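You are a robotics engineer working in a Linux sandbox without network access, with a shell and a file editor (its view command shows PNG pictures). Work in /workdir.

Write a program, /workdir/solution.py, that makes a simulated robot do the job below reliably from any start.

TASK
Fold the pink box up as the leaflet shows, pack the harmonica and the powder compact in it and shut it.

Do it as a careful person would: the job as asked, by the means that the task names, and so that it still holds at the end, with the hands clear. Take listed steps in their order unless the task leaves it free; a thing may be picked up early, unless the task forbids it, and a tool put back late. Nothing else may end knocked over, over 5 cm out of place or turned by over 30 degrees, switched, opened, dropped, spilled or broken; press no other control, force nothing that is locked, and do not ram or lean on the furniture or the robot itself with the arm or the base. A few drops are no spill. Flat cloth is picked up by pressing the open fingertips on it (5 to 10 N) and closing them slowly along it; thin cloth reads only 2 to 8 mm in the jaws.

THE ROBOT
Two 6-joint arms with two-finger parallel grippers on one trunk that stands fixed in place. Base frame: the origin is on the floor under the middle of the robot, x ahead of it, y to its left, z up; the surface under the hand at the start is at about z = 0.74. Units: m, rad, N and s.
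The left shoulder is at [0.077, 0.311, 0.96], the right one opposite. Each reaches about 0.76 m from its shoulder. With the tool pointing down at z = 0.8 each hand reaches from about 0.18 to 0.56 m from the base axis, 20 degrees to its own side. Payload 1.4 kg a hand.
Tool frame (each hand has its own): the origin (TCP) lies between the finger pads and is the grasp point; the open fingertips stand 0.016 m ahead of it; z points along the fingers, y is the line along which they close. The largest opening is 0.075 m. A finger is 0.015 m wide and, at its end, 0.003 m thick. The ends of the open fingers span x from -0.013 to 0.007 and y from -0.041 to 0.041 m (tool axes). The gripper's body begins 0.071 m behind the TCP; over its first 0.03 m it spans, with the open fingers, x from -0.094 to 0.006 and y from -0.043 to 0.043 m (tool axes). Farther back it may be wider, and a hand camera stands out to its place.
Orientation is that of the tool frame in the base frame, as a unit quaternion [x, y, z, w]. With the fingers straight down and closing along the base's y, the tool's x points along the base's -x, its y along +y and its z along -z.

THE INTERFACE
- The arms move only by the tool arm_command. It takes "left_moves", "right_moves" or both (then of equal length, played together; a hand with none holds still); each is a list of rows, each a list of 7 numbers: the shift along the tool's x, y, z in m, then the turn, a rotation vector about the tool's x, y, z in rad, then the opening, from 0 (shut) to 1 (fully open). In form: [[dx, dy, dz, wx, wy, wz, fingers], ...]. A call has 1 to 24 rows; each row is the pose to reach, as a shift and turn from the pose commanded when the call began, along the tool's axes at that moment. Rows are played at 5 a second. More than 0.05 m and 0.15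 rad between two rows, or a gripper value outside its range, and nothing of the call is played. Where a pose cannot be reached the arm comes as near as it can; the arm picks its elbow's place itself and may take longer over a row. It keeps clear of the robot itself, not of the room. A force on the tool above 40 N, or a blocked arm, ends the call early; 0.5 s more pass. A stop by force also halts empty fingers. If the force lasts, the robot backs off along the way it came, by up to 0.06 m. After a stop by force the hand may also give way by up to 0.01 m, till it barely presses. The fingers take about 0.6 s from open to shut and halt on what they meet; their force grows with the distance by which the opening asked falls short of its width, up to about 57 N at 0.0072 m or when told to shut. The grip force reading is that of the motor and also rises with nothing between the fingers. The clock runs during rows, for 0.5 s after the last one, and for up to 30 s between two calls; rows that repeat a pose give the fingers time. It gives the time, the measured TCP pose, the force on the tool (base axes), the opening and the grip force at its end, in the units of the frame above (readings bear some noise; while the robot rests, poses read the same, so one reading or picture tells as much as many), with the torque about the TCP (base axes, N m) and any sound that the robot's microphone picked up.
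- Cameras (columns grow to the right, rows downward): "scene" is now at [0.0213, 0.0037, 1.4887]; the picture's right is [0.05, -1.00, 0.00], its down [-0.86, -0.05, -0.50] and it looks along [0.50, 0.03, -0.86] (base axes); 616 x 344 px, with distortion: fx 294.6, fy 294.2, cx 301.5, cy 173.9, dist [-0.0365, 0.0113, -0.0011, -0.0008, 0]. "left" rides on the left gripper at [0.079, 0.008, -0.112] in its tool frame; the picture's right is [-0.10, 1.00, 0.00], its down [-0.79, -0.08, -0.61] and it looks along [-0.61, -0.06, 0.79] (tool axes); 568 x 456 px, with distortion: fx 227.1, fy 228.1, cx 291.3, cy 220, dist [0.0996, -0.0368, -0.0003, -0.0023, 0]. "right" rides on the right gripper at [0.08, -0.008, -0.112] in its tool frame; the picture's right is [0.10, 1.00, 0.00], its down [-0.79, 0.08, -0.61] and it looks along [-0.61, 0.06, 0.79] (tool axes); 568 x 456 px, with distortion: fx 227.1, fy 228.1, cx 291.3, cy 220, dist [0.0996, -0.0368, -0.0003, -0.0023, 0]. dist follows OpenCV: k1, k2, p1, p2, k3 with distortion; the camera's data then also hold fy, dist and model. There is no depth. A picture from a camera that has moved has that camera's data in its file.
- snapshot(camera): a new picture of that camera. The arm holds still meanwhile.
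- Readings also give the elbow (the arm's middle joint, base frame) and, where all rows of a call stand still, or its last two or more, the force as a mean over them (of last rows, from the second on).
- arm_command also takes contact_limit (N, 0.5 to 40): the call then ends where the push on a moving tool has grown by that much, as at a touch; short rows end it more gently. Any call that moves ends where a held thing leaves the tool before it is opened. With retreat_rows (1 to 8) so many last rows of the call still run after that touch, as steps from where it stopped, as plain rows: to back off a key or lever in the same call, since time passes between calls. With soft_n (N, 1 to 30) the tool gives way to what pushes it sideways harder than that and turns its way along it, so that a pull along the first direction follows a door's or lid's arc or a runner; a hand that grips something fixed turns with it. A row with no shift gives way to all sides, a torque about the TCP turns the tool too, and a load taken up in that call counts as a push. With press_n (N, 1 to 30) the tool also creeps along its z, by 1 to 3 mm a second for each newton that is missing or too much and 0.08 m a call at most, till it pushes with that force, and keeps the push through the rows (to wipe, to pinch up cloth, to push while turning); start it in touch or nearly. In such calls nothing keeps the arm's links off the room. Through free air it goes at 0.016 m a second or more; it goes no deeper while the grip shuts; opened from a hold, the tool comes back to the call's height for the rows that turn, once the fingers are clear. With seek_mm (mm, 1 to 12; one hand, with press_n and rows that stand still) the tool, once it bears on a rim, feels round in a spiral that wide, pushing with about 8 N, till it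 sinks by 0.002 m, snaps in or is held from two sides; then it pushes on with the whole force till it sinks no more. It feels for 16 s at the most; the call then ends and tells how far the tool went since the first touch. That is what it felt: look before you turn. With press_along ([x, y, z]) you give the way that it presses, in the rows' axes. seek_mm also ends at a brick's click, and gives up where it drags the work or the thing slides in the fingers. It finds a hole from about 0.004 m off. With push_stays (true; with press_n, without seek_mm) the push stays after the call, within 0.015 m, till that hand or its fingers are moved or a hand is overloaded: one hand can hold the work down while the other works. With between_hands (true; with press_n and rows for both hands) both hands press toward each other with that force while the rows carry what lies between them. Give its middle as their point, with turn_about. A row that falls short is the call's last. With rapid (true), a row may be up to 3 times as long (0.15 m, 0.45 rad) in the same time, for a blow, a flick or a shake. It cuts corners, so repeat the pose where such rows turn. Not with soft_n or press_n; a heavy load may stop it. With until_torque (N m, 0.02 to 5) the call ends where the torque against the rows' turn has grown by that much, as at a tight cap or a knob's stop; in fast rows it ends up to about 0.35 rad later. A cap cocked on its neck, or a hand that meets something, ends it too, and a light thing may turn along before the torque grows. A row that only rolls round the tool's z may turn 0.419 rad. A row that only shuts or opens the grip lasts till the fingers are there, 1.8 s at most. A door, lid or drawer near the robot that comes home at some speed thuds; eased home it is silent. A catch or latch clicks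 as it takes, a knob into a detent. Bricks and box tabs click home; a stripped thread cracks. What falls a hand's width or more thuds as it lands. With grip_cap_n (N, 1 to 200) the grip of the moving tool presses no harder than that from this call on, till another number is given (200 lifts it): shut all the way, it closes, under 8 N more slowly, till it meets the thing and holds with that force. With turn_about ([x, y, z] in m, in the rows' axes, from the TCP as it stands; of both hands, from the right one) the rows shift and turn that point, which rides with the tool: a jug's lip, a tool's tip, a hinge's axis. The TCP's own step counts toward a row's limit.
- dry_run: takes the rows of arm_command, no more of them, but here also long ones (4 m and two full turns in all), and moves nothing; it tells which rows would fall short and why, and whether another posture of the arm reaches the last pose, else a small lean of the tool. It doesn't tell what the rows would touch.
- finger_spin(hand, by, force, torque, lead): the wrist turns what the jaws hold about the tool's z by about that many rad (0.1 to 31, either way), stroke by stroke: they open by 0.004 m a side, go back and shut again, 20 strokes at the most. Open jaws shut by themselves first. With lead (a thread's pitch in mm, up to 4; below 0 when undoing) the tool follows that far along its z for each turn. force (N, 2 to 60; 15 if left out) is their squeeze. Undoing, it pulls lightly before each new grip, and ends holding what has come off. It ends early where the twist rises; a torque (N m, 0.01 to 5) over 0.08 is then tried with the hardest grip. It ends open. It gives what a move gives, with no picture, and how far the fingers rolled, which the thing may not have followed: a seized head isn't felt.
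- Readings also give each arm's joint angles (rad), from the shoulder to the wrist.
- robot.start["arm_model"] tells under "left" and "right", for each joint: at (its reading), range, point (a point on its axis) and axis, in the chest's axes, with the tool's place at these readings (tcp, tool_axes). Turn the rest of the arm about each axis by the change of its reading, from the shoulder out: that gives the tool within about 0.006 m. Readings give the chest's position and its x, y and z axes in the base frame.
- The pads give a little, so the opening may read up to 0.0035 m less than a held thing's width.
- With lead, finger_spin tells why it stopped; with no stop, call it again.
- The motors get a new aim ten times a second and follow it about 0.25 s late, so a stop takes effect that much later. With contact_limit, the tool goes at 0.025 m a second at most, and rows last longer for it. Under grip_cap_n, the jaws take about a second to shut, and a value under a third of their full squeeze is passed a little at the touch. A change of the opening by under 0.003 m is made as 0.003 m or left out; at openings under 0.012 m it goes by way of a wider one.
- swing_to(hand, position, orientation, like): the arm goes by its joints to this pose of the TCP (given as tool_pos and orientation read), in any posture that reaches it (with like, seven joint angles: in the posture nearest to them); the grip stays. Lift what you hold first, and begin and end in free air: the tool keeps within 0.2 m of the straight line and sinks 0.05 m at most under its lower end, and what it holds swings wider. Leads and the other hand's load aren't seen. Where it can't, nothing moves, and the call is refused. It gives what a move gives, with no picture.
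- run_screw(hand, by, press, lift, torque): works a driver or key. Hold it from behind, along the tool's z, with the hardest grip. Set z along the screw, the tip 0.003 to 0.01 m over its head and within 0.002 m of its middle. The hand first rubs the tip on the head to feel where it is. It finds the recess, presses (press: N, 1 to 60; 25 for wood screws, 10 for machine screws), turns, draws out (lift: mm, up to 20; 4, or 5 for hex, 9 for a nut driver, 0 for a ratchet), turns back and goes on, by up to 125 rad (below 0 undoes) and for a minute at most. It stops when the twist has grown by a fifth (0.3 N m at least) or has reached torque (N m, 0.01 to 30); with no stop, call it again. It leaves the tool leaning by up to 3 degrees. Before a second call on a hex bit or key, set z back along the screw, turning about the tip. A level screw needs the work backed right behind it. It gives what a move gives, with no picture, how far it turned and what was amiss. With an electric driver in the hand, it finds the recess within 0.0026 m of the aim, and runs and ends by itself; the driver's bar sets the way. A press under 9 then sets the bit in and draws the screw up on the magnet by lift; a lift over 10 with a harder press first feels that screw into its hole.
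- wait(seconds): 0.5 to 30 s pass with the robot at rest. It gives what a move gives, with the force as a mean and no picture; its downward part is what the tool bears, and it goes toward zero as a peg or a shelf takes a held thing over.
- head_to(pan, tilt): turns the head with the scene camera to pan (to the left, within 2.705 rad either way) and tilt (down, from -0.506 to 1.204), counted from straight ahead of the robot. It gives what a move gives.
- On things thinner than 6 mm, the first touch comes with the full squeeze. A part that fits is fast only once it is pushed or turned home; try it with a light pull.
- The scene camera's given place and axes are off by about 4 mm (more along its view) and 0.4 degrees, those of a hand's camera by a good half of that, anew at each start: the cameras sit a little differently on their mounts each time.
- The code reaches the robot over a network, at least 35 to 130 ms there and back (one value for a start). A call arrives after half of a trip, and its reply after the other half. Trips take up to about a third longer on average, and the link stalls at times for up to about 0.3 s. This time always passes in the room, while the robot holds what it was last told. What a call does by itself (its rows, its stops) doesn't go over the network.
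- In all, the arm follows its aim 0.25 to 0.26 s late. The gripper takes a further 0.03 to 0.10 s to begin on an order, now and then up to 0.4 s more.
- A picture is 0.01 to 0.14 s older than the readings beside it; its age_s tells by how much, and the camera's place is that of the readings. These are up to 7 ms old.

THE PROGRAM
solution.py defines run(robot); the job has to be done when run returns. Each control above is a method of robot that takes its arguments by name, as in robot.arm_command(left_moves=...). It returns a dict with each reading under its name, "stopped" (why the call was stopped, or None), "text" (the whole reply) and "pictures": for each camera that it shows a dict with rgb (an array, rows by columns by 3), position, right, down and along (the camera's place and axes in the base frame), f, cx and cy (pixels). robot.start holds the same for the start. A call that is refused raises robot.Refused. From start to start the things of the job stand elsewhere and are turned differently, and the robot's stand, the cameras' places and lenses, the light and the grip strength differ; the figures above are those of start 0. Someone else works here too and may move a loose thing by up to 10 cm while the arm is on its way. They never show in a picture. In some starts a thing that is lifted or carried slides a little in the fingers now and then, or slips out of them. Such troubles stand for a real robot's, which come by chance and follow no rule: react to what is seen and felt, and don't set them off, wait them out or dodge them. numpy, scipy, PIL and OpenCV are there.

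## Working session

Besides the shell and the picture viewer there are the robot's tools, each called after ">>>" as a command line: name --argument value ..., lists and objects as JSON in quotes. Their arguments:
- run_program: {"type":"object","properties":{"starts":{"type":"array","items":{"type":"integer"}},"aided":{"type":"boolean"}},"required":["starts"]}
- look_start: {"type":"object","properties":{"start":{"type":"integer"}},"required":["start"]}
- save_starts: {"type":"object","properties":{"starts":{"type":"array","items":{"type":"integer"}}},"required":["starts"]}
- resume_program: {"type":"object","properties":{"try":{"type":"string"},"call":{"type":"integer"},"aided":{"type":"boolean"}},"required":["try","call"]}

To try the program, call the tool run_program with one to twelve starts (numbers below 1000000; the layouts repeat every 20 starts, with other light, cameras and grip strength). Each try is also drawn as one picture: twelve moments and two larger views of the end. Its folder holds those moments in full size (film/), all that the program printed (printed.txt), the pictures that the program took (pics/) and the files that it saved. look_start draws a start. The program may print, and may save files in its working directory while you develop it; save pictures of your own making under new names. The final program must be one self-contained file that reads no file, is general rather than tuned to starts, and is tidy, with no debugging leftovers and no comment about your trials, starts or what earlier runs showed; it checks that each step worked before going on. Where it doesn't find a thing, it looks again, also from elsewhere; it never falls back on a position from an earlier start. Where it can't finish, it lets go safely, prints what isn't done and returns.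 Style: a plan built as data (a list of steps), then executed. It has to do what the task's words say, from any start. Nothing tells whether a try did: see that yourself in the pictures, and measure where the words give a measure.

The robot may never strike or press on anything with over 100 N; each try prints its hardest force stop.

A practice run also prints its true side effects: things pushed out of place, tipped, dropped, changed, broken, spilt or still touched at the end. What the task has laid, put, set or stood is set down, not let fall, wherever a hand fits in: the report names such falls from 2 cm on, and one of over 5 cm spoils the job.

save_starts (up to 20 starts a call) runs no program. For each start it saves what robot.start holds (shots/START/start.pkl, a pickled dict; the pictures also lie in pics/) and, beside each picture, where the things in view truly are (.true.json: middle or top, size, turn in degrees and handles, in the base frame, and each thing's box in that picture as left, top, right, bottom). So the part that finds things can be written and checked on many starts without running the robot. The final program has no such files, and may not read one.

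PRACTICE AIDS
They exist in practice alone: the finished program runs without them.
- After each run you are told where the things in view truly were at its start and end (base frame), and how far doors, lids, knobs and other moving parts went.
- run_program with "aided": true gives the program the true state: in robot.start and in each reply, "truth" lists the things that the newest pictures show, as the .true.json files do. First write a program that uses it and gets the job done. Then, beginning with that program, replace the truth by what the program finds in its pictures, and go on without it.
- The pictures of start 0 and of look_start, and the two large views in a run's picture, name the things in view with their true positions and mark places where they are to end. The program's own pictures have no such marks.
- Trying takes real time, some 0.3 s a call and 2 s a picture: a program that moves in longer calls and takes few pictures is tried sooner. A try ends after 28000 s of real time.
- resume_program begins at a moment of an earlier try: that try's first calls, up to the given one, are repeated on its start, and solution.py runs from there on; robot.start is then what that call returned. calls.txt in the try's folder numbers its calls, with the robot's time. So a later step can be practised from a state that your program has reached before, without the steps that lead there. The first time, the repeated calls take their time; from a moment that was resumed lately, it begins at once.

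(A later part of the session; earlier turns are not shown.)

```bash
cd /workdir && cat src/c_view.py && cat dev/kin.py dev/col.py dev/mock.py dev/mk.sh
```

```text
# ---------------------------------------------------------------- pictures

class View:
    """A picture without its lens distortion, and the colour maps that the fits use."""

    def __init__(self, picture):
        self.K = np.array([[picture["f"], 0, picture["cx"]], [0, picture["fy"], picture["cy"]], [0, 0, 1]])
        rgb = np.ascontiguousarray(picture["rgb"])
        self.height, self.width = rgb.shape[:2]
        maps = cv2.initUndistortRectifyMap(self.K, np.array(picture["dist"], float), None, self.K,
                                           (self.width, self.height), cv2.CV_32FC1)
        self.rgb = cv2.remap(rgb.astype(np.float32), *maps, cv2.INTER_CUBIC)
        self.inside = cv2.erode(cv2.remap(np.ones(rgb.shape[:2], np.uint8), *maps, cv2.INTER_NEAREST),
                                np.ones((5, 5)), borderValue=0)
        r, g, b = gaussian_filter(self.rgb, (0.7, 0.7, 0)).transpose(2, 0, 1)
        self.pink = r + b - 2 * g
        self.yellow = (g - b) / (g + 25)
        self.bright = (r + g + b) / 3
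        self.place = (np.array([picture["right"], picture["down"], picture["along"]]).T,
                      np.array(picture["position"]))

    def pixels(self, points):
        """Pixels of points given in camera axes."""
        return points[..., :2] / np.maximum(points[..., 2:], 1e-6) * self.K.diagonal()[:2] + self.K[:2, 2]

    def sample(self, image, pixels):
        return map_coordinates(image, [pixels[..., 1], pixels[..., 0]], order=1, mode="constant")

    def paint(self, canvas, corners, value, scale):
        """Fills the outline of a convex body whose corners are given in camera axes (mm)."""
        ahead, behind = corners[corners[:, 2] >= 15], corners[corners[:, 2] < 15]
        if not len(ahead):
            return
        cuts = [a + (b - a) * (15 - a[2]) / (b[2] - a[2]) for a in ahead for b in behind]
        pixels = (self.pixels(np.vstack([ahead, *cuts])) + 0.5) * scale - 0.5
        cv2.fillConvexPoly(canvas, cv2.convexHull(np.round(pixels * 4).astype(np.int32)), value, cv2.LINE_8, 2)

    def draw_box(self, poses, angles, scale=3):
        """Share of each pixel that shows card; poses take each panel into camera axes."""
        canvas = np.zeros((self.height * scale, self.width * scale), np.uint8)
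        flat = {"base": True}
        for name in CREASES:
            flat[name] = flat[PANELS[name][0]] and abs(angles[name]) < 4
        shown = [all(flat[name] for name in needs) for _, needs in GAPS]
        for lying in (True, False):
            for name, (R, t) in poses.items():
                for piece in PANELS[name][3] if flat[name] == lying else ():
                    corners = np.array([(u, v, w) for u, v in piece for w in (0, CARD)])
                    self.paint(canvas, corners @ R.T + t, 255, scale)
            R, t = poses["base"]
            for (gap, _), show in zip(GAPS, shown) if lying else ():
                if show:
                    self.paint(canvas, np.array([(u, v, CARD) for u, v in gap]) @ R.T + t, 0, scale)
        cover = cv2.resize(canvas, (self.width, self.height), interpolation=cv2.INTER_AREA) / np.float32(255)
        return cover, np.array(shown + [True])

    def match_edges(self, poses, angles, reach):
        """Seeks the box's outline within `reach` pixels of where the poses put it.

        Returns the numbers of the edge samples found, their pixels and normals, and how many were sought."""
        cover, shown = self.draw_box(poses, angles)
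        cover = gaussian_filter(cover, 0.9)
        R, t = (np.array([pose[i] for pose in poses.values()])[EDGE_PANEL] for i in (0, 1))
        points = np.einsum("nij,nj->ni", R, EDGE_POINT) + t
        at = self.pixels(points)
        along = self.pixels(points + np.einsum("nij,nj->ni", R, EDGE_TANGENT)) - at
        stretch = np.linalg.norm(along, axis=1) + 1e-9
        normal = along[:, ::-1] * (1, -1) / stretch[:, None]
        step = self.sample(cover, at - normal) - self.sample(cover, at + normal)
        normal *= np.where(step < 0, -1, 1)[:, None]
        keep = (points[:, 2] > 30) & shown[EDGE_GAP] & (self.sample(self.inside, at) > 0)
        keep &= np.where(EDGE_GAP >= 0, abs(step) > 0.08, abs(step) > 0.6) & (stretch > 0.15)
        index = np.flatnonzero(keep)
        at, normal, gap = at[index], normal[index], EDGE_GAP[index] >= 0

        def profile(image, half):
            return self.sample(image, at[:, None] + normal[:, None] * np.arange(-half, half + 0.1, 0.5)[:, None])

        pattern = profile(cover, 4)
        card = pattern[:, None] > 0.9
        pattern = pattern - pattern.mean(1, keepdims=True)
        size = (pattern ** 2).sum(1, keepdims=True) + 1e-6
        pink, yellow, bright, inside = (np.lib.stride_tricks.sliding_window_view(profile(image, reach + 4), 17, 1)
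                                        for image in (self.pink, self.yellow, self.bright, self.inside))
        gain = np.einsum("nsk,nk->ns", pink, pattern) / size
        likeness = gain * np.sqrt(size / (17 * pink.var(2) + 1e-3))
        on_wood = (yellow[..., -3] - yellow[..., 2] > 0.09) & (bright[..., -3] > 0.4 * bright[..., 2])
        in_card = ((pink > 20) | ~card).all(2)
        good = (likeness > 0.75) & (gain > 25) & (inside.min(2) > 0) & np.where(gap[:, None], in_card, on_wood)
        best = np.where(good, gain, 0).argmax(1)
        rows = np.arange(len(best))
        found = good[rows, best] & (best > 0) & (best < gain.shape[1] - 1)
        best = best.clip(1, gain.shape[1] - 2)
        a, b, c = (gain[rows, best + k] for k in (-1, 0, 1))
        found &= (b >= a) & (b >= c)
        shift = (best + 0.5 * (a - c) / np.minimum(a - 2 * b + c, -1e-6)) / 2 - reach
        return index[found], (at + normal * shift[:, None])[found], normal[found], len(index)

    def fit(self, model, mean, cov, reaches):
        """Iterated Kalman update of a state; model(state) gives the panel poses in camera axes and the angles.

        Returns the new mean and covariance, the edge samples that agree with it, and how many were sought."""
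        state, prior, sigma = mean.copy(), np.linalg.inv(cov), np.sqrt(cov.diagonal())
        info, agree, sought = prior, np.zeros(0, int), 0
        for reach in reaches:
            index, pixels, normal, sought = self.match_edges(*model(state), reach)
            if len(index) < 8:
                break

            def misses(x):
                poses = model(x)[0].values()
                R, t = (np.array([pose[i] for pose in poses])[EDGE_PANEL[index]] for i in (0, 1))
                return ((self.pixels(np.einsum("nij,nj->ni", R, EDGE_POINT[index]) + t) - pixels) * normal).sum(1)

            miss = misses(state)
            slope = np.array([misses(state + 1e-3 * e) - miss for e in np.diag(sigma)]).T / (1e-3 * sigma)
            change = np.zeros(len(state))
            for spread in reach * np.array([0.6, 0.4, 0.25, 0.2, 0.2]):
                weight = 1 / (1 + ((miss + slope @ change) / spread) ** 2) ** 2 / (1 + spread) ** 2
                info = prior + slope.T @ (slope * weight[:, None])
                change = -np.linalg.solve(info, slope.T @ (weight * miss) + prior @ (state - mean))
            state = state + change
            agree = index[abs(miss + slope @ change) < 1.0]
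        return state, np.linalg.inv(info), agree, sought

import numpy as np, pickle
from scipy.spatial.transform import Rotation as Rot
IDX=[0,1,3,4,5,6]
def rod(a,t):
    K=np.array([[0,-a[2],a[1]],[a[2],0,-a[0]],[-a[1],a[0],0]]); return np.eye(3)+np.sin(t)*K+(1-np.cos(t))*K@K
class Kin:
    def __init__(s,start,h):
        m=start['arm_model'][h]; c=np.array(start['chest position']); A=np.array(start['chest axes']).T
        s.q0=np.array(m['at'])[IDX]; s.lim=np.array(m['range'])[IDX]
        s.pt=np.array(m['point'])[IDX]@A.T+c; ax=np.array(m['axis'])[IDX]@A.T; s.ax=ax/np.linalg.norm(ax,axis=1)[:,None]
        s.p0=A@np.array(m['tcp'])+c; s.R0=Rot.from_matrix(A@np.array(m['tool_axes']).T).as_matrix()
    def fk(s,q,full=False):
        R=np.eye(3); t=np.zeros(3); P=[];Ax=[]
        for i in range(6):
            P.append(R@s.pt[i]+t); Ax.append(R@s.ax[i])
            Q=rod(s.ax[i],q[i]-s.q0[i]); t=R@(s.pt[i]-Q@s.pt[i])+t; R=R@Q
        if full: return R@s.p0+t,R@s.R0,np.array(P),np.array(Ax)
        return R@s.p0+t,R@s.R0
    def jac(s,q):
        p,R,P,A=s.fk(q,True); return np.vstack([np.cross(A,p-P).T,A.T])
    def ik(s,p,R,q=None,it=60):
        q=s.q0.copy() if q is None else np.array(q,float)
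        for _ in range(it):
            p1,R1,P,A=s.fk(q,True); e=np.r_[p-p1,0.2*Rot.from_matrix(R@R1.T).as_rotvec()]
            if np.linalg.norm(e)<1e-5: break
            J=np.vstack([np.cross(A,p1-P).T,0.2*A.T]); d=np.linalg.solve(J.T@J+1e-4*np.eye(6),J.T@e)
            d*=min(1,0.4/np.abs(d).max()); q=np.clip(q+d,s.lim[:,0],s.lim[:,1])
        return q,np.linalg.norm(e),np.minimum(q-s.lim[:,0],s.lim[:,1]-q).min()
SPH=np.array([[0, 0, -36, 7, -102, 20], [0, 0, -40, 0, -145, 28], [0, 0, -83, 30, -83, 12], [0, 0, -76, -24, -79, 16], [0, 0, -16, 40, -77, 5], [0, 0, -8, -28, -81, 15], [0, 1, -7, 0, 17, 8], [0, 1, 3, 3, -7, 6], [0, 1, 2, 16, -51, 9], [0, 1, -48, 21, -33, 1], [0, 1, -90, 21, -51, 2], [0, 0, 86, -1, -122, 12], [1, 0, -47, 2, -172, 29], [2, 0, -115, -3, -163, 32], [2, 0, -114, -2, -192, 28], [3, 0, -42, -1, -234, 48], [3, 0, -37, -1, -290, 37], [3, 0, -35, 7, -357, 33], [3, 0, -8, -22, -437, 35]],float)
def balls(K,q,g):
    q=np.array(q,float); F=[]
    for j,val in ((None,0),(5,0),(4,np.pi/2),(3,0)):
        if j is not None: q[j]=val
        F.append(K.fk(q))
    C=[];r=[]
    for f,fi,x,y,z,rr in SPH:
        for sg in ((1,-1) if fi else (1,)):
            p,R=F[int(f)]; C.append(p+R@np.array([x,sg*(y+fi*37.5*g),z])/1000); r.append(rr/1000)
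    return np.array(C),np.array(r)
def gap_arms(a,b): return (np.linalg.norm(a[0][:,None]-b[0][None],axis=2)-a[1][:,None]-b[1][None]).min()
def gap_stand(a):
    C,r=a; dx=C[:,0]-0.163; dz=np.maximum(C[:,2]-0.863,0.70-C[:,2])
    return (np.hypot(np.maximum(dx,0),np.maximum(dz,0))+np.minimum(np.maximum(dx,dz),0)-r).min()
import sys,pickle,json,numpy as np,os
from scipy.spatial.transform import Rotation as Rot
sys.path.insert(0,'/workdir/dev')
from kin import Kin,IDX
exec(open('/workdir/dev/col.py').read())
class Refused(Exception): pass
class Mock:
    Refused=Refused
    def __init__(s,n):
        s.start=pickle.load(open(f'/workdir/shots/{n}/start.pkl','rb'))
        s.start['truth']=json.load(open(f'/workdir/shots/{n}/pics/000_scene.true.json'))['things']
        s.o={k:v for k,v in s.start.items() if k not in('pictures','arm_model')}; s.o['stopped']=None; s.o['text']=''; s.n=0
        s.K={h:Kin(s.start,h) for h in('left','right')}; s.q={h:s.K[h].q0.copy() for h in s.K}
        s.c={h:(np.array(s.o[h+'_tool_pos']),Rot.from_quat(s.o[h+'_orientation']).as_matrix()) for h in s.K}; s.g={h:1 for h in s.K}; s.rows=0
    def arm_command(s,left_moves=None,right_moves=None,**k):
        s.n+=1; M={h:m for h,m in(('left',left_moves),('right',right_moves)) if m}; c0=dict(s.c); w={}
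        n=len(next(iter(M.values()))); assert n<=24 and all(len(m)==n for m in M.values()); s.rows+=n
        for i in range(n):
            for h,m in M.items():
                p,R=c0[h]; q=p+R@m[i][:3]; Q=R@Rot.from_rotvec(m[i][3:6]).as_matrix(); assert 0<=m[i][6]<=1
                if np.linalg.norm(q-s.c[h][0])>0.05 or Rot.from_matrix(Q.T@s.c[h][1]).magnitude()>0.15: raise Refused('step')
                s.c[h]=(q,Q); s.g[h]=m[i][6]; s.q[h],e,mm=s.K[h].ik(q,Q,s.q[h],20)
                if e>1e-3: w[h+' ik']=max(w.get(h+' ik',0),round(e*1000))
            B={h:balls(s.K[h],s.q[h],s.g[h]) for h in s.K}
            for nm,g in [('arms',gap_arms(*B.values()))]+[(h+' stand',gap_stand(B[h])) for h in M]:
                if g<0.008: w[nm]=min(w.get(nm,99),round(g*1000))
        if w: print('MOCK call',s.n,w)
        for h in M:
            p,R=s.K[h].fk(s.q[h]); s.o[h+'_tool_pos']=list(p); s.o[h+'_orientation']=list(Rot.from_matrix(R).as_quat()); s.o[h+'_finger_gap']=0.075*s.g[h]
            a=np.zeros(7); a[IDX]=s.q[h]; s.o[h+'_joint angles']=list(a)
        return dict(s.o)
    def wait(s,seconds): s.n+=1; return dict(s.o)
    def head_to(s,pan,tilt): s.n+=1; return dict(s.o)
    def snapshot(s,camera): s.n+=1; return dict(pictures={camera:None},truth=s.start['truth'],text='',stopped=None)
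if __name__=='__main__':
    os.makedirs('/tmp/mock',exist_ok=True); os.chdir('/tmp/mock'); G={'MOCK':True}; exec(open('/workdir/solution.py').read(),G)
    for n in sys.argv[1:]: r=Mock(int(n)); G['run'](r); print('start',n,'calls',r.n,'rows',r.rows)
#!/bin/bash
cd /workdir; cat dev/lib0.py dev/kin.py dev/cam.py dev/fit0.py dev/lib1.py dev/lib2.py "$@" > solution.py
```

View /workdir/start0/pics/000_scene.png

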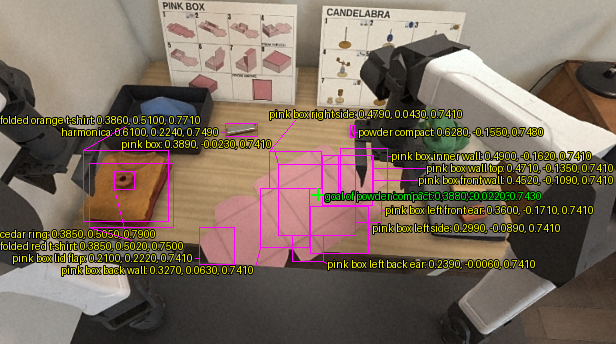

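```bash
cd /workdir && cat dev/lib0.py dev/lib1.py dev/lib2.py dev/e10.py dev/e11.py dev/off.py dev/show.py; cat /tmp/a5.py; ls /tmp/*.py; ls runs v pics
```

```text
import numpy as np, pickle, time
from scipy.spatial.transform import Rotation as Rot
np.set_printoptions(precision=4, suppress=True, linewidth=200)
DOWN = np.diag([-1., 1., -1.])
def rz(a): return Rot.from_rotvec([0,0,a]).as_matrix()
def rv(v): return Rot.from_rotvec(v).as_matrix()
def unit(v): v=np.array(v,float); return v/np.linalg.norm(v)
def frame(z,y):
    z=unit(z); y=np.array(y,float); y=unit(y-z*(y@z)); return np.c_[np.cross(y,z),y,z]
class Bot:
    def __init__(s, robot):
        s.r=robot; s.last=robot.start; s.log=[robot.start]
        s.cmd={h:s.meas(h) for h in ('left','right')}
        s.grip={h:min(1,s.last[h+'_finger_gap']/0.075) for h in ('left','right')}
    def meas(s,h):
        return np.array(s.last[h+'_tool_pos']), Rot.from_quat(s.last[h+'_orientation']).as_matrix()
    def call(s,name,**k):
        t=time.time()
        o=getattr(s.r,name)(**k); o['_call']=(name,k); o['_cmd']=dict(s.cmd); s.log.append(o)
        if 'left_tool_pos' in o: s.last=o
        return o
    def save(s):
        pickle.dump(s.log,open('log.pkl','wb'))
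    def go(s, left=None, right=None, v=0.04, w=0.13, hold=0, **k):
        tg={h:t for h,t in (('left',left),('right',right)) if t is not None}
        n=1
        for h,t in tg.items():
            p,R=s.cmd[h]
            n=max(n,int(np.ceil(np.linalg.norm(np.array(t[0])-p)/v)),int(np.ceil(Rot.from_matrix(R.T@t[1]).magnitude()/w)))
        path={}
        for h,t in tg.items():
            p,R=s.cmd[h]; d=Rot.from_matrix(R.T@t[1]).as_rotvec(); g=t[2] if len(t)>2 else s.grip[h]
            path[h]=[(p+(np.array(t[0])-p)*min(1,i/n),R@rv(d*min(1,i/n)),g) for i in range(1,n+1+hold)]
        return s.play(path,**k)
    def play(s,path,**k):
        out={h:[] for h in path}; prev=dict(s.cmd)
        for i in range(len(next(iter(path.values())))):
            m=max(int(max(np.linalg.norm(pp[i][0]-prev[h][0])/0.048,Rot.from_matrix(prev[h][1].T@pp[i][1]).magnitude()/0.145))+1 for h,pp in path.items())
            for h,pp in path.items():
                p,R=prev[h][:2]; q,Q,g=pp[i]; d=Rot.from_matrix(R.T@Q).as_rotvec()
                out[h]+=[(p+(q-p)*j/m,R@rv(d*j/m),g) for j in range(1,m+1)]; prev[h]=pp[i]
        path=out
        n=len(next(iter(path.values())))
        for a in range(0,n,24):
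            kw={}
            for h,pp in path.items():
                p,R=s.cmd[h]
                kw[h+'_moves']=[[float(x) for x in (*(R.T@(q-p)),*Rot.from_matrix(R.T@Q).as_rotvec(),g)] for q,Q,g in pp[a:a+24]]
                q,Q,g=pp[a:a+24][-1]; s.cmd[h]=(np.array(q),Q); s.grip[h]=g
            o=s.call('arm_command',**kw,**k)
            if 'out of reach' in o['text']: o['stopped']=[l for l in o['text'].split(chr(10)) if 'out of reach' in l]
            if o['stopped']:
                print('STOPPED',o['stopped'])
                for h in path: s.cmd[h]=s.meas(h)
                break
        return o
    def rep(s,h,tag=''):
        p,R=s.meas(h); q,Q=s.cmd[h]
        print(tag,h,'t',s.last['clock'],'p',p,'err mm',((p-q)*1000).round(1),'deg',np.degrees(Rot.from_matrix(R@Q.T).as_rotvec()).round(1),'F',s.last[h+'_force'],'gap',s.last[h+'_finger_gap'],'q',s.last[h+'_joint angles'])
SHORT={'left side':'Ls','right side':'Rs','left front ear':'LFe','right front ear':'RFe','left back ear':'LBe','right back ear':'RBe','front wall':'FW','wall top':'WT','inner wall':'IW','back wall':'BW','lid':'Lid','lid flap':'Flap','left lid wing':'Lw','right lid wing':'Rw'}
class Exp(Bot):
    def __init__(s,robot):
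        super().__init__(robot)
        s.kin={h:Kin(START,h) for h in ('left','right')} if 'START' in globals() else None
        s.err={h:(np.zeros(3),np.eye(3)) for h in ('left','right')}
        s.truth(robot.start)
    def truth(s,o,show=False):
        a={}
        for t in o.get('truth',[]):
            if t['name']=='pink box':
                s.c=np.array(t['centre']); s.c[2]=0.74; s.B=rz(np.radians(t['yaw'])); a['box']=(*t['centre'],t['yaw'],t['tilt'])
            elif t['name'][9:] in SHORT and 'now' in t: a[SHORT[t['name'][9:]]]=t['now']
        if show: print('   T',' '.join(f'{k}={v}' for k,v in a.items() if k=='box' or abs(v)>0.3))
        return a
    def W(s,u,v,w): return s.c+s.B@np.array([u,v,w])/1000
    def look(s,h,keep=None):
        o=s.call('snapshot',camera=h); P=o['pictures'][h]; s.truth(o,True)
        Q,d,k,res=fitcam(P,s.c+[0,0,0.003],s.B,keep); p,R=s.meas(h)
        pt=Q['position']+rv(d[3:])@(p-P['position']); s.err[h]=(pt-p,rv(d[3:]))
        print('   LOOK',h,'tcp',((pt-p)*1000).round(1),'deg',np.degrees(d[3:]).round(1),k,round(res,2))
    def tgt(s,h,pb,Rb,g,tip=(0,0,16)):
        R=s.B@Rb; p=s.W(*pb)-R@np.array(tip)/1000; e,E=s.err[h]
        return {h:(p-e,E.T@R,g)}
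    def where(s,h,tip=(0,0,16),tag=''):
        p,R=s.meas(h); e,E=s.err[h]; q,Q=s.cmd[h]
        x=s.B.T@(p+e+E@R@np.array(tip)/1000-s.c)*1000
        lag=s.B.T@(p+R@np.array(tip)/1000-q-Q@np.array(tip)/1000)*1000
        print(f"#{len(s.log)-1}",tag,h[0],'tip',x.round(1),'lag',lag.round(1),'F',(s.B.T@s.last[h+'_force']).round(1),'gap',s.last[h+'_finger_gap'],[l for l in s.last['text'].split('\n') if 'sound' in l or 'heard' in l] or '')
    def peek(s,cam='scene'):
        return s.truth(s.call('snapshot',camera=cam),True)
def tilt(az,t):
    a=np.radians(az); t=np.radians(t); return np.array([np.cos(a)*np.sin(t),np.sin(a)*np.sin(t),-np.cos(t)])
import io,sys,contextlib
class Replay:
    def __init__(s,robot,run,n):
        s.robot=robot; s.L=pickle.load(open(f'/workdir/runs/{run}/log.pkl','rb')); s.start=s.L[0]; s.i=0; s.n=n; s.Refused=robot.Refused
        s.out=sys.stdout; sys.stdout=io.StringIO()
    def __getattr__(s,name):
        def f(**k):
            s.i+=1
            if s.i<=s.n:
                o=dict(s.L[s.i]); assert o['_call'][0]==name,(s.i,name)
                return o
            sys.stdout=s.out
            return getattr(s.robot,name)(**k)
        return f
KP=np.array([80,80,80,10,10,10.]); LAG=np.array([0.004,0.012,0.006,0.004,0.007,0.005]); BIAS=np.array([0,0,0.005,0,0,0])
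class Ex2(Exp):
    def __init__(s,robot):
        super().__init__(robot)
        s.kin={h:Kin(robot.start,h) for h in ('left','right')}
        s.dq={h:np.zeros(6) for h in s.kin}; s.qc={h:s.q(h) for h in s.kin}
    def q(s,h):
        q=np.array(s.last[h+'_joint angles'])[IDX]; return s.kin[h].ik(*s.meas(h),q,3)[0]
    def pose(s,h): return s.kin[h].fk(s.q(h)+s.dq[h])
    def look(s,h,keep=None):
        o=s.call('snapshot',camera=h); P=o['pictures'][h]; s.truth(o,True)
        if P is None: return
        Q,d,k,res=fitcam(P,s.c+[0,0,0.003],s.B,keep); p,R=s.meas(h)
        pt=Q['position']+rv(d[3:])@(p-P['position']); q=s.q(h)
        s.dq[h]=s.kin[h].ik(pt,rv(d[3:])@R,q)[0]-q
        print('   LOOK',h,'tcp',((pt-p)*1000).round(1),'deg',np.degrees(d[3:]).round(1),k,round(res,2),'dq',np.degrees(s.dq[h]).round(1))
    def aim(s,h,pb,Rb,g,tip=(0,0,16),F=(0,0,0),q0=None):
        K=s.kin[h]; R=s.B@Rb; r=R@np.array(tip)/1000; p=s.W(*pb)-r
        q,e,m=K.ik(p,R,(s.qc[h] if q0 is None else np.array(q0))+s.dq[h])
        if e>1e-3: print('   IK miss',h,round(e,4),q.round(2))
        q=q-s.dq[h]; F=s.B@np.array(F,float); s.qc[h]=q
        return (*K.fk(q+K.jac(q).T@np.r_[F,np.cross(r,F)]/KP),g)
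    def to(s,h,*a,v=0.04,w=0.13,hold=0,k={},**kw):
        return s.go(**{h:s.aim(h,*a,**kw)},v=v,w=w,hold=hold,**k)
    def where(s,h,tip=(0,0,16),tag=''):
        p,R=s.pose(h); x=s.B.T@(p+R@np.array(tip)/1000-s.c)*1000; Rb=s.B.T@R
        K=s.kin[h]; q=s.q(h); tau=KP*(K.ik(*s.cmd[h],q)[0]-q); w=np.linalg.solve(K.jac(q).T,tau)
        print(f"#{len(s.log)-1}",tag,h[0],'tip',x.round(1),'lean',np.degrees(np.arctan2(Rb[:2,2],-Rb[2,2])).round(1),'F',(s.B.T@s.last[h+'_force']).round(1),'push',(s.B.T@w[:3]).round(1),'gap',round(s.last[h+'_finger_gap']*1000,1),'g',s.last[h+'_grip_force'],[l for l in s.last['text'].split('\n') if 'sound' in l or 'heard' in l] or '')
def RR(lu,lv,y=(1,0,0)): return frame([np.tan(np.radians(lu)),np.tan(np.radians(lv)),-1],y)
def dist(b,path,h):
    pass
def run(robot):
    b=Ex2(Replay(robot,'016_start14',43)); h='left'
    def R(t): return frame(tilt(0,t),[1,0,0])
    def ti(gap): return (0,-gap/2,16)
    b.to(h,(71,0,110),R(-3),1,ti(75))
    for cap,P in ((13,18),(20,24)):
        b.to(h,(71,0,20),R(-3),1,ti(75),hold=3); b.look(h)
        b.to(h,(69,0,3),R(-2.5),1,(0,-37.5,16),F=(0,0,-P),v=0.004); b.where(h,ti(75),'in')
        b.to(h,(70,0,3),R(-2.5),0.0,ti(72),F=(0,0,-P),hold=8,k=dict(grip_cap_n=cap)); gap=b.last[h+'_finger_gap']*1000
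        b.where(h,ti(gap),'in')
        u=(b.B.T@(b.pose(h)[0]+b.pose(h)[1]@np.array(ti(gap))/1000-b.c))[0]*1000-3
        for t in (2,6,10,15,22,30,42,55):
            b.to(h,(u,0,3),R(t),0.,ti(gap),F=(0,0,-P),w=0.03); gap=b.last[h+'_finger_gap']*1000
            b.where(h,ti(gap),'in'); a=b.peek()
            if gap<50 and a.get('Rs',0)<5: break
        b.to(h,(u,0,3),R(t),1,ti(gap),F=(0,0,-8),hold=4); b.peek()
        b.to(h,(u-20,0,60),R(t),1,ti(75)); a=b.peek()
        if a.get('Rs',0)>5: b.call('wait',seconds=10); b.peek(); break

    o='right'; RP=RR(42,15,(0,1,0))
    b.to(h,(130,10,110),RR(-10,-10),0)
    b.to(o,(-8,-10,110),RP,0.6); b.to(o,(-8,-10,22),RP,0.6,hold=1); b.look(o,lambda p:p[:,0]<0.08)
    b.to(o,(-8,-10,3),RP,0.6,F=(4,0,-22),v=0.004); b.where(o)
    def arc(th,r,N,lu,M=3):
        a=np.radians(th); e=np.array([np.cos(a),0,np.sin(a)]); t=np.array([-np.sin(a),0,np.cos(a)])
        return b.aim(h,np.array([81.6,5,1.5])+r*e,RR(lu,-10),0,F=-N*e+M*t)
    b.to(h,(155,5,60),RR(-22,-10),0); b.to(h,(150,5,8),RR(-22,-10),0,v=0.015)
    for top in (90,120,145,172):
        for th in [t for t in (20,35,50,65,80,90,105,120,145,172) if t<=top]:
            b.go(left=arc(th-8,np.interp(th,[20,65],[56,46]),np.interp(th,[20,60],[8,0]),np.interp(th,[80,125],[-22,-8]),M=6),v=0.008)
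            if top==90 and th in (35,65) or th==top: b.where(h); b.peek()
        for th in [t for t in (150,120,90,60) if t<top]:
            b.go(left=arc(th-8,52,0,np.interp(th,[80,125],[-22,-8]),M=0),v=0.015)
        b.to(h,(150,5,20),RR(-22,-10),0,v=0.02); b.peek()
    b.save()
def run(robot):
    b=Ex2(robot); rng=np.random.default_rng(1); S={'left':1,'right':-1}
    b.go(left=(np.array([0.3,0.36,0.97]),DOWN,1),right=(np.array([0.3,-0.36,0.97]),DOWN,1))
    for h in S:
        K=b.kin[h]; n=0; home=b.cmd[h]; qprev=b.q(h)
        while n<36:
            p=np.r_[b.c[:2]+rng.uniform([-0.07,-0.10],[0.1,0.14])+[0,0.05*S[h]],rng.uniform(0.80,0.87)]
            rad=np.arctan2(p[1]-0.3*S[h],p[0]-0.06); az=rng.uniform(-180,180); t=rng.uniform(0,1)*50
            R=rv(np.radians(t)*np.cross([0,0,-1],tilt(az,90)))@rz(rad+rng.uniform(-1.7,1.7))@DOWN
            q,e,m=K.ik(p,R,[-S[h]*rad,0.6,1.7,0.8,1.57,0],25)
            if e>1e-4 or m<0.1 or abs(q[5]-qprev[5])>1.3: continue
            qs=[qprev+(q-qprev)*a for a in np.linspace(0,1,int(np.abs(q-qprev).max()/0.09)+2)[1:]]
            if min(gap_stand(balls(K,x,1)) for x in qs)<0.015 or min(K.fk(x)[0][2] for x in qs)<0.795: continue
            cam=p+R@[0.079,0,-0.112]; al=R@[-0.61,0,0.79]; hit=cam+al*(0.74-cam[2])/al[2]
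            if al[2]>-0.6 or np.linalg.norm(hit[:2]-b.c[:2]-[0,0.04])>0.15: continue
            b.play({h:[(*K.fk(x),1) for x in qs]+[(p,R,1)]}); b.call('snapshot',camera=h); n+=1; qprev=q
        b.qc[h]=np.array([-S[h]*-S[h]*0.8*-S[h]*-1*S[h]*0+0.7,0.6,1.7,0.8,1.57,0]); b.play({h:[(*K.fk(x),1) for x in np.linspace(qprev,[0.7,0.3,1.7,1.1,1.57,-0.5 if h=='left' else 1.2],15)]})
        y=(1,0,0); v=40*S[h]
        b.to(h,(0,v,110),RR(0,0,y),1); b.to(h,(0,v,25),RR(0,0,y),1); b.look(h)
        for P in (2,10,20,28,10,2):
            b.to(h,(0,v,3),RR(0,0,y),1,F=(0,0,-P),v=0.004,hold=1); b.call('snapshot',camera=h)
        b.to(h,(0,v,110),RR(0,0,y),1); b.go(**{h:(*home,1)})
    b.peek(); b.save()
import sys; sys.path.insert(0,'/workdir/dev')
from kin import *; from lib0 import *; from cam import *
exec(open('/workdir/dev/col.py').read())
ST=pickle.load(open('/workdir/shots/17/start.pkl','rb'))
K={h:Kin(ST,h) for h in ('left','right')}; S={'left':1,'right':-1}
def tilt(az,t):
    a=np.radians(az); t=np.radians(t); return np.array([np.cos(a)*np.sin(t),np.sin(a)*np.sin(t),-np.cos(t)])
def solve(h,c,yaw,pb,Rb,g,tip=(0,0,16)):
    B=rz(np.radians(yaw)); R=B@Rb; p=np.r_[c,0.74]+B@np.array(pb)/1000-R@np.array(tip)/1000
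    rad=np.arctan2(p[1]-0.3*S[h],p[0]-0.06); best=None
    for r in (0,1.5,-1.5):
        q,e,m=K[h].ik(p,R,[-S[h]*rad,0.6,1.7,0.8,1.57,r],30)
        if best is None or e<best[1]: best=(q,e,m)
        if e<1e-4: break
    q,e,m=best; bl=balls(K[h],q,g)
    return dict(q=q,m=m if e<1e-3 else -e*10,b=bl,st=gap_stand(bl)*1000)
def RR(lu,lv,y=(1,0,0)): return frame([np.tan(np.radians(lu)),np.tan(np.radians(lv)),-1],y)
import sys,glob
from PIL import Image
run=sorted(glob.glob('/workdir/runs/*'+(sys.argv[1] if sys.argv[1]!='-' else '')+'*'))[-1]
if sys.argv[1]!='-': run=sorted(glob.glob(f'/workdir/runs/{sys.argv[1]}*'))[-1]
fs=sorted(glob.glob(run+'/pics/*.png'))
if len(sys.argv)<3: print(run,[(i,f.split('/')[-1][:-4]) for i,f in enumerate(fs)]); sys.exit()
ims=[]
for a in sys.argv[2:]:
    a,*crop=a.split(':')
    im=Image.open(fs[int(a)]).convert('RGB')
    if 'scene' not in fs[int(a)]: im=im.rotate(180)
    if crop: im=im.crop(tuple(map(int,crop[0].split(','))))
    elif 'scene' in fs[int(a)]: im=im.crop((150,60,470,300))
    else: im=im.crop((40,100,528,456))
    ims.append(im.resize((560,int(560*im.height/im.width)),Image.LANCZOS))
n=len(ims); c=min(n,3) if n!=4 else 2; h=max(i.height for i in ims)
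W=Image.new('RGB',(560*c,h*((n+c-1)//c)))
for i,im in enumerate(ims): W.paste(im,(560*(i%c),h*(i//c)))
W.save('/workdir/v/a.png')
import sys,time,pickle
exec(open('/workdir/dev/off.py').read())
for f in ('a_geo','b_box','c_view'): exec(open(f'/workdir/src/{f}.py').read())
from PIL import Image
def overlay(V,poses,ang,agree):
    im=V.rgb.clip(0,255).astype(np.uint8).copy(); R,t=(np.array([p[i] for p in poses.values()])[EDGE_PANEL[agree]] for i in (0,1))
    cov=V.draw_box(poses,ang)[0]; im[cv2.Canny((cov*255).astype(np.uint8),50,150)>0]=(0,0,255)
    for x,y in V.pixels(np.einsum('nij,nj->ni',R,EDGE_POINT[agree])+t): cv2.circle(im,(int(round(x)),int(round(y))),1,(0,255,0),-1)
    return im
ANG={n:0. for n in CREASES}; FLAT=panel_poses(ANG); out={}; ims=[]
run=sys.argv[1]
L=pickle.load(open(f'/workdir/runs/{run}/log.pkl','rb')); t=[t for t in L[0]['truth'] if t['name']=='pink box'][0]
c=np.array([*t['centre'][:2],0.74]); B=rz(np.radians(t['yaw'])); KK={h:Kin(L[0],h) for h in K}
for rnd in (0,1):
  mean={h:np.median([d['dq'] for d in out[h] if len(d['agree'])>100],0) if rnd else np.zeros(6) for h in K}; out={h:[] for h in K}
  for i,o in enumerate(L[1:],1):
    if o['_call'][0]!='snapshot': continue
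    h=o['_call'][1]['camera']
    if h=='scene' or (rnd==0 and i%3): continue
    l=L[i-1]; V=View(o['pictures'][h])
    p=np.array(l[h+'_tool_pos']); R=Rot.from_quat(l[h+'_orientation']).as_matrix(); q=KK[h].ik(p,R,np.array(l[h+'_joint angles'])[IDX],3)[0]
    Rm=R.T@V.place[0]; tm=R.T@(V.place[1]-p)
    def model(x):
        p1,R1=KK[h].fk(q+x); Rc=R1@Rm; pc=p1+R1@tm; A=Rc.T@B; a=Rc.T@(c-pc)*1000
        return {n:(A@r,A@tt+a) for n,(r,tt) in FLAT.items()},ANG
    C0=np.diag(np.radians([2,4,5,5,2,3])**2); t0=time.time()
    x,C,agree,n=V.fit(model,mean[h],C0,(24,16,10,6,4,3) if rnd==0 else (14,8,5,3,3))
    out[h].append(dict(i=i,q=q,dq=x,I=np.linalg.inv(C)-np.linalg.inv(C0),agree=agree,n=n,qc=KK[h].ik(*l['_cmd'][h],q)[0],Rm=Rm,tm=tm,F=l[h+'_force']))
    if rnd and (h,len(out[h])-1) in (('left',38),('left',3),('left',10),('right',2),('right',8),('right',20)): ims.append(overlay(V,*model(x),agree))
print(time.time()-t0)
for h in K: print([(len(d['agree']),d['n']) for d in out[h]][:14],np.degrees(np.std([d['dq'] for d in out[h]],0)).round(1))
pickle.dump(out,open(f'/tmp/cal_{run}.pkl','wb'))
Image.fromarray(np.vstack([np.hstack(ims[:3]),np.hstack(ims[3:])])).save(f'/workdir/v/{run[-2:]}.png')
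/tmp/a1.py
/tmp/a2.py
/tmp/a3.py
/tmp/a4.py
/tmp/a5.py
/tmp/a6.py
/tmp/a7.py
/tmp/a8.py
/tmp/a9.py
/tmp/t.py
pics:

runs:
002_start18
003_start17
004_start17
005_start4
006_start17
007_start17
008_start17
009_start17
010_start17
011_start14
012_start17
013_start14
014_start14
015_start14
016_start14
017_start14
018_start14
019_start14
020_start10
020_start14
020_start17
021_start14
021_start17

v:
14.png
17.png
a.png
all0.png
all1.png
leaf.png
```

```bash
cd /workdir && cat dev/fit0.py dev/cam.py; python3 -c "
import json,pickle
t=json.load(open('shots/10/pics/000_scene.true.json'))
print(t.keys())
for x in t['things']: print(x)
s=pickle.load(open('shots/10/start.pkl','rb'))
print(s.keys()); print(s['arm_model']['left']); print({k:v for k,v in s['pictures']['left'].items() if k!='rgb'})
"; ls runs/021_start14 runs/021_start14/pics | head -60
```

```text
import numpy as np, cv2
from scipy.ndimage import map_coordinates, gaussian_filter
from scipy.spatial.transform import Rotation as Rot
HALF=np.array([(0,-200),(28,-200),(28,-203),(61,-203),(61,-200),(76,-200),(79,-137),(82,-135),(84,-132.5),(128,-132.5),(138.6,-112),(138.6,-73),(140.6,-73),(140.6,73),(138.6,73),(138.6,113),(128,134.5),(84,134.5),(81,137),
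 (79,144),(92.3,148.6),(112,170),(128.3,200.5),(128.3,253),(80,273),(75,278.7),(64,328.5),(0,328.5)])/1000
def pinkness(rgb):
    f=gaussian_filter(rgb.astype(np.float32),(0.7,0.7,0)); return (f[...,0]+f[...,2]-2*f[...,1])/(f.sum(2)+30)
def outline(step=0.005):
    P=np.vstack([HALF,HALF[::-1][1:]*[-1,1]]); pts=[];nr=[]
    for a,b in zip(P[:-1],P[1:]):
        L=np.linalg.norm(b-a)
        if L<0.012: continue
        n=int(L/step); t=(b-a)/L
        for k in range(n): pts.append(a+(b-a)*(k+.5)/n); nr.append([t[1],-t[0]])
    return np.array(pts),np.array(nr)
def moved(P,d):
    Q=dict(P); R=Rot.from_rotvec(d[3:]).as_matrix()
    for k in ('right','down','along'): Q[k]=R@P[k]
    Q['position']=P['position']+d[:3]; return Q
def fitcam(P,c,B,keep=None):
    m=pinkness(P['rgb']); lum=P['rgb'].astype(np.float32).mean(2); pts,nr=outline()
    if keep is not None: k=keep(pts); pts,nr=pts[k],nr[k]
    X=np.c_[pts,0*pts[:,0]]@B.T+c; N=np.c_[nr,0*pts[:,0]]@B.T; d=np.zeros(6); h,w=m.shape
    for rng in (25,18,12,8,5,4,3):
        Q=moved(P,d); uv=project(Q,X); T=project(Q,X+0.001*np.cross([0,0,1],N))-uv; n=np.c_[T[:,1],-T[:,0]]; n/=np.linalg.norm(n,axis=1)[:,None]+1e-9
        n*=np.sign((n*(project(Q,X+0.001*N)-uv)).sum(1))[:,None]
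        s=np.arange(-rng-3,rng+3.01,0.5); S=uv[:,None]+n[:,None]*s[None,:,None]
        pr=map_coordinates(m,[S[...,1],S[...,0]],order=1,mode='nearest'); pl=map_coordinates(lum,[S[...,1],S[...,0]],order=1,mode='nearest')
        g=gaussian_filter(pr,(0,1.5),order=(0,1))[:,6:-6]; j=g.argmin(1)+6; i=np.arange(len(j))
        ok=(pr[i,j-6]-pr[i,j+6]>0.05)&(pl[i,j+6]>0.62*pl[i,j-6])&(uv[:,0]>4)&(uv[:,0]<w-4)&(uv[:,1]>4)&(uv[:,1]<h-4)&((X-Q['position'])@Q['along']>0.03)
        tgt=uv+n*s[j][:,None]
        for _ in range(4):
            f=lambda d:((project(moved(P,d),X[ok])-tgt[ok])*n[ok]).sum(1)
            r=f(d); J=np.stack([(f(d+1e-5*e)-r)/1e-5 for e in np.eye(6)],1); W=1/(1+(r/(0.25*rng))**2)
            pri=1/np.array([.01]*3+[.05]*3)**2
            d=d-np.linalg.solve(J.T@(J*W[:,None])+np.diag(pri),J.T@(W*r)+pri*d)
    return moved(P,d),d,ok.sum(),np.median(abs(r))
import numpy as np, cv2
def project(P,W):
    W=np.asarray(W,float); C=(W-P['position'])@np.array([P['right'],P['down'],P['along']]).T
    z=np.maximum(C[...,2],1e-3); x=C[...,0]/z; y=C[...,1]/z; k1,k2,p1,p2,k3=P['dist']; r2=np.minimum(x*x+y*y,3.2)
    d=1+k1*r2+k2*r2*r2
    return np.stack([P['f']*(x*d+2*p1*x*y+p2*(r2+2*x*x))+P['cx'],P['fy']*(y*d+p1*(r2+2*y*y)+2*p2*x*y)+P['cy']],-1)
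def ray(P,uv):
    uv=np.asarray(uv,float).reshape(-1,1,2)
    n=cv2.undistortPointsIter(uv,np.array([[P['f'],0,P['cx']],[0,P['fy'],P['cy']],[0,0,1]]),np.array(P['dist']),None,None,(3,50,1e-8)).reshape(-1,2)
    return np.c_[n,np.ones(len(n))]@np.array([P['right'],P['down'],P['along']])
def onplane(P,uv,z):
    d=ray(P,uv); return P['position']+d*((z-P['position'][2])/d[:,2])[:,None]
dict_keys(['time_s', 'things'])
{'name': 'pink box', 'centre': [0.351, 0.054, 0.741], 'size': [0.163, 0.153, 0.003], 'yaw': 23.0, 'tilt': 0, 'foot_top_z': [0.74, 0.743], 'box': [206, 191, 284, 266]}
{'name': 'harmonica', 'centre': [0.589, 0.187, 0.749], 'size': [0.102, 0.027, 0.019], 'yaw': -7.0, 'tilt': 0, 'foot_top_z': [0.74, 0.759], 'box': [183, 154, 194, 183]}
{'name': 'pink box inside', 'top': [0.35, 0.056, 0.743], 'size': [0.136, 0.116], 'yaw': 23.0}
{'name': 'powder compact', 'centre': [0.608, -0.156, 0.748], 'size': [0.056, 0.056, 0.017], 'yaw': -63.0, 'tilt': 0, 'foot_top_z': [0.74, 0.757]}
{'name': 'cedar ring', 'centre': [0.335, 0.505, 0.79], 'size': [0.048, 0.048, 0.016], 'yaw': -81.0, 'tilt': 0, 'foot_top_z': [0.782, 0.798], 'box': [49, 263, 74, 284]}
{'name': 'folded orange t-shirt', 'centre': [0.336, 0.51, 0.771], 'size': [0.189, 0.229, 0.021], 'yaw': -89.0, 'tilt': 0, 'foot_top_z': [0.761, 0.782], 'box': [19, 230, 107, 333]}
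{'name': 'folded red t-shirt', 'centre': [0.335, 0.502, 0.75], 'size': [0.189, 0.229, 0.021], 'yaw': -91.0, 'tilt': 0, 'foot_top_z': [0.738, 0.762], 'box': [30, 237, 115, 334]}
{'name': 'pink box left front ear', 'centre': [0.29, -0.084, 0.741], 'handles': [[0.309, -0.1, 0.741]], 'moves': 'turns', 'axis': [-0.92, -0.39, 0.0], 'pivot': [0.277, -0.057, 0.741], 'now': -0.0, 'shut_open': [90.0, 0.0], 'box': [284, 220, 310, 247]}
{'name': 'pink box wall top', 'centre': [0.406, -0.074, 0.741], 'moves': 'turns', 'axis': [-0.92, -0.39, 0.0], 'pivot': [0.405, -0.07, 0.741], 'now': -0.0, 'shut_open': [90.0, 0.0], 'box': [267, 180, 301, 217]}
{'name': 'pink box inner wall', 'centre': [0.419, -0.104, 0.741], 'handles': [[0.427, -0.123, 0.741]], 'moves': 'turns', 'axis': [-0.92, -0.39, 0.0], 'pivot': [0.407, -0.077, 0.741], 'now': -0.0, 'shut_open': [90.0, 0.0], 'box': [269, 173, 316, 216]}
{'name': 'pink box front wall', 'centre': [0.393, -0.044, 0.741], 'moves': 'turns', 'axis': [-0.92, -0.39, 0.0], 'pivot': [0.381, -0.016, 0.741], 'now': -0.0, 'shut_open': [90.0, 0.0], 'box': [250, 180, 301, 231]}
{'name': 'pink box left side', 'centre': [0.249, 0.01, 0.741], 'moves': 'turns', 'axis': [-0.39, 0.92, 0.0], 'pivot': [0.276, 0.022, 0.741], 'now': -0.0, 'shut_open': [90.0, 0.0], 'box': [239, 232, 296, 284]}
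{'name': 'pink box right front ear', 'centre': [0.494, 0.004, 0.741], 'handles': [[0.499, -0.019, 0.741]], 'moves': 'turns', 'axis': [-0.92, -0.39, 0.0], 'pivot': [0.483, 0.031, 0.741], 'now': -0.0, 'shut_open': [90.0, 0.0], 'box': [239, 170, 265, 191]}
{'name': 'pink box lid flap', 'centre': [0.232, 0.333, 0.741], 'handles': [[0.224, 0.35, 0.741]], 'moves': 'turns', 'axis': [0.92, 0.39, 0.0], 'pivot': [0.241, 0.31, 0.741], 'now': 0.0, 'shut_open': [90.0, 0.0], 'box': [123, 270, 162, 320]}
{'name': 'pink box left back ear', 'centre': [0.209, 0.105, 0.741], 'handles': [[0.21, 0.13, 0.741]], 'moves': 'turns', 'axis': [0.92, 0.39, 0.0], 'pivot': [0.22, 0.077, 0.741], 'now': 0.0, 'shut_open': [90.0, 0.0], 'box': [220, 267, 251, 293]}
{'name': 'blue shorts', 'centre': [0.571, 0.48, 0.775], 'corners': [[0.668, 0.503, 0.752], [0.548, 0.593, 0.755], [0.466, 0.436, 0.756], [0.567, 0.368, 0.746]], 'top_z': 0.85, 'own_corners': [[0.522, 0.496, 0.745], [0.564, 0.38, 0.745], [0.605, 0.428, 0.745], [0.602, 0.473, 0.745]], 'lies_open': 0.26, 'neck': [0.665, 0.509, 0.749], 'box': [45, 168, 128, 223]}
dict_keys(['stopped', 'text', 'clock', 'left_tool_pos', 'left_orientation', 'left_force', 'left_wrist_torque', 'left_finger_gap', 'left_grip_force', 'left_joint angles', 'left_elbow', 'right_tool_pos', 'right_orientation', 'right_force', 'right_wrist_torque', 'right_finger_gap', 'right_grip_force', 'right_joint angles', 'right_elbow', 'chest position', 'chest axes', 'head pan, tilt', 'pictures', 'arm_model'])
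{'at': [-0.70092, 0.41993, 0.0, 1.4186, 1.29486, 1.58179, -0.69691], 'range': [[-2.58309, 3.01942], [-1.53589, 2.05949], [0.0, 0.0], [0.03491, 3.05433], [-1.53589, 1.53589], [0.03491, 3.10669], [-2.05949, 2.05949]], 'point': [[0.06, 0.3, -0.0409], [0.0753, 0.3129, 0.0], [0.0753, 0.3129, 0.0], [0.1576, 0.3823, 0.2411], [0.3503, 0.5449, 0.2341], [0.3809, 0.5708, 0.1605], [0.3507, 0.5458, 0.1248]], 'axis': [[0.0, 0.0, -1.0], [-0.6449, 0.7643, 0.0], [0.0, 0.0, 0.0], [-0.6449, 0.7643, 0.0], [-0.6449, 0.7643, 0.0], [0.7643, 0.6449, 0.0082], [0.0008, -0.0137, 0.9999]], 'slides': [False, False, False, False, False, False, False], 'tcp': [0.3066, 0.5474, -0.0061], 'tool_axes': [[-1.0, -0.004, 0.0008], [-0.004, 0.9999, 0.0137], [-0.0008, 0.0137, -0.9999]]}
{'position': array([0.2269, 0.5533, 1.0668]), 'right': array([0.0951, 0.9954, 0.0128]), 'down': array([ 0.7875, -0.0831,  0.6107]), 'along': array([ 0.609 , -0.048 , -0.7918]), 'f': 227.1, 'cx': 291.3, 'cy': 220.0, 'fy': 228.1, 'dist': array([ 0.0996, -0.0368, -0.0003, -0.0023,  0.    ]), 'model': 'radial', 'age_s': 0.033}
runs/021_start14:
calls.txt
film
film.png
log.pkl
pics
printed.txt
solution.py

runs/021_start14/pics:
000_left.json
000_left.png
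000_right.json
000_right.png
000_scene.json
000_scene.png
003_left.json
003_left.png
006_left.json
006_left.png
008_left.json
008_left.png
011_left.json
011_left.png
013_left.json
013_left.png
015_left.json
015_left.png
018_left.json
018_left.png
020_left.json
020_left.png
022_left.json
022_left.png
025_left.json
025_left.png
027_left.json
027_left.png
029_left.json
029_left.png
032_left.json
032_left.png
034_left.json
034_left.png
036_left.json
036_left.png
039_left.json
039_left.png
041_left.json
041_left.png
044_left.json
044_left.png
046_left.json
046_left.png
049_left.json
049_left.png
051_left.json
051_left.png
054_left.json
054_left.png
```

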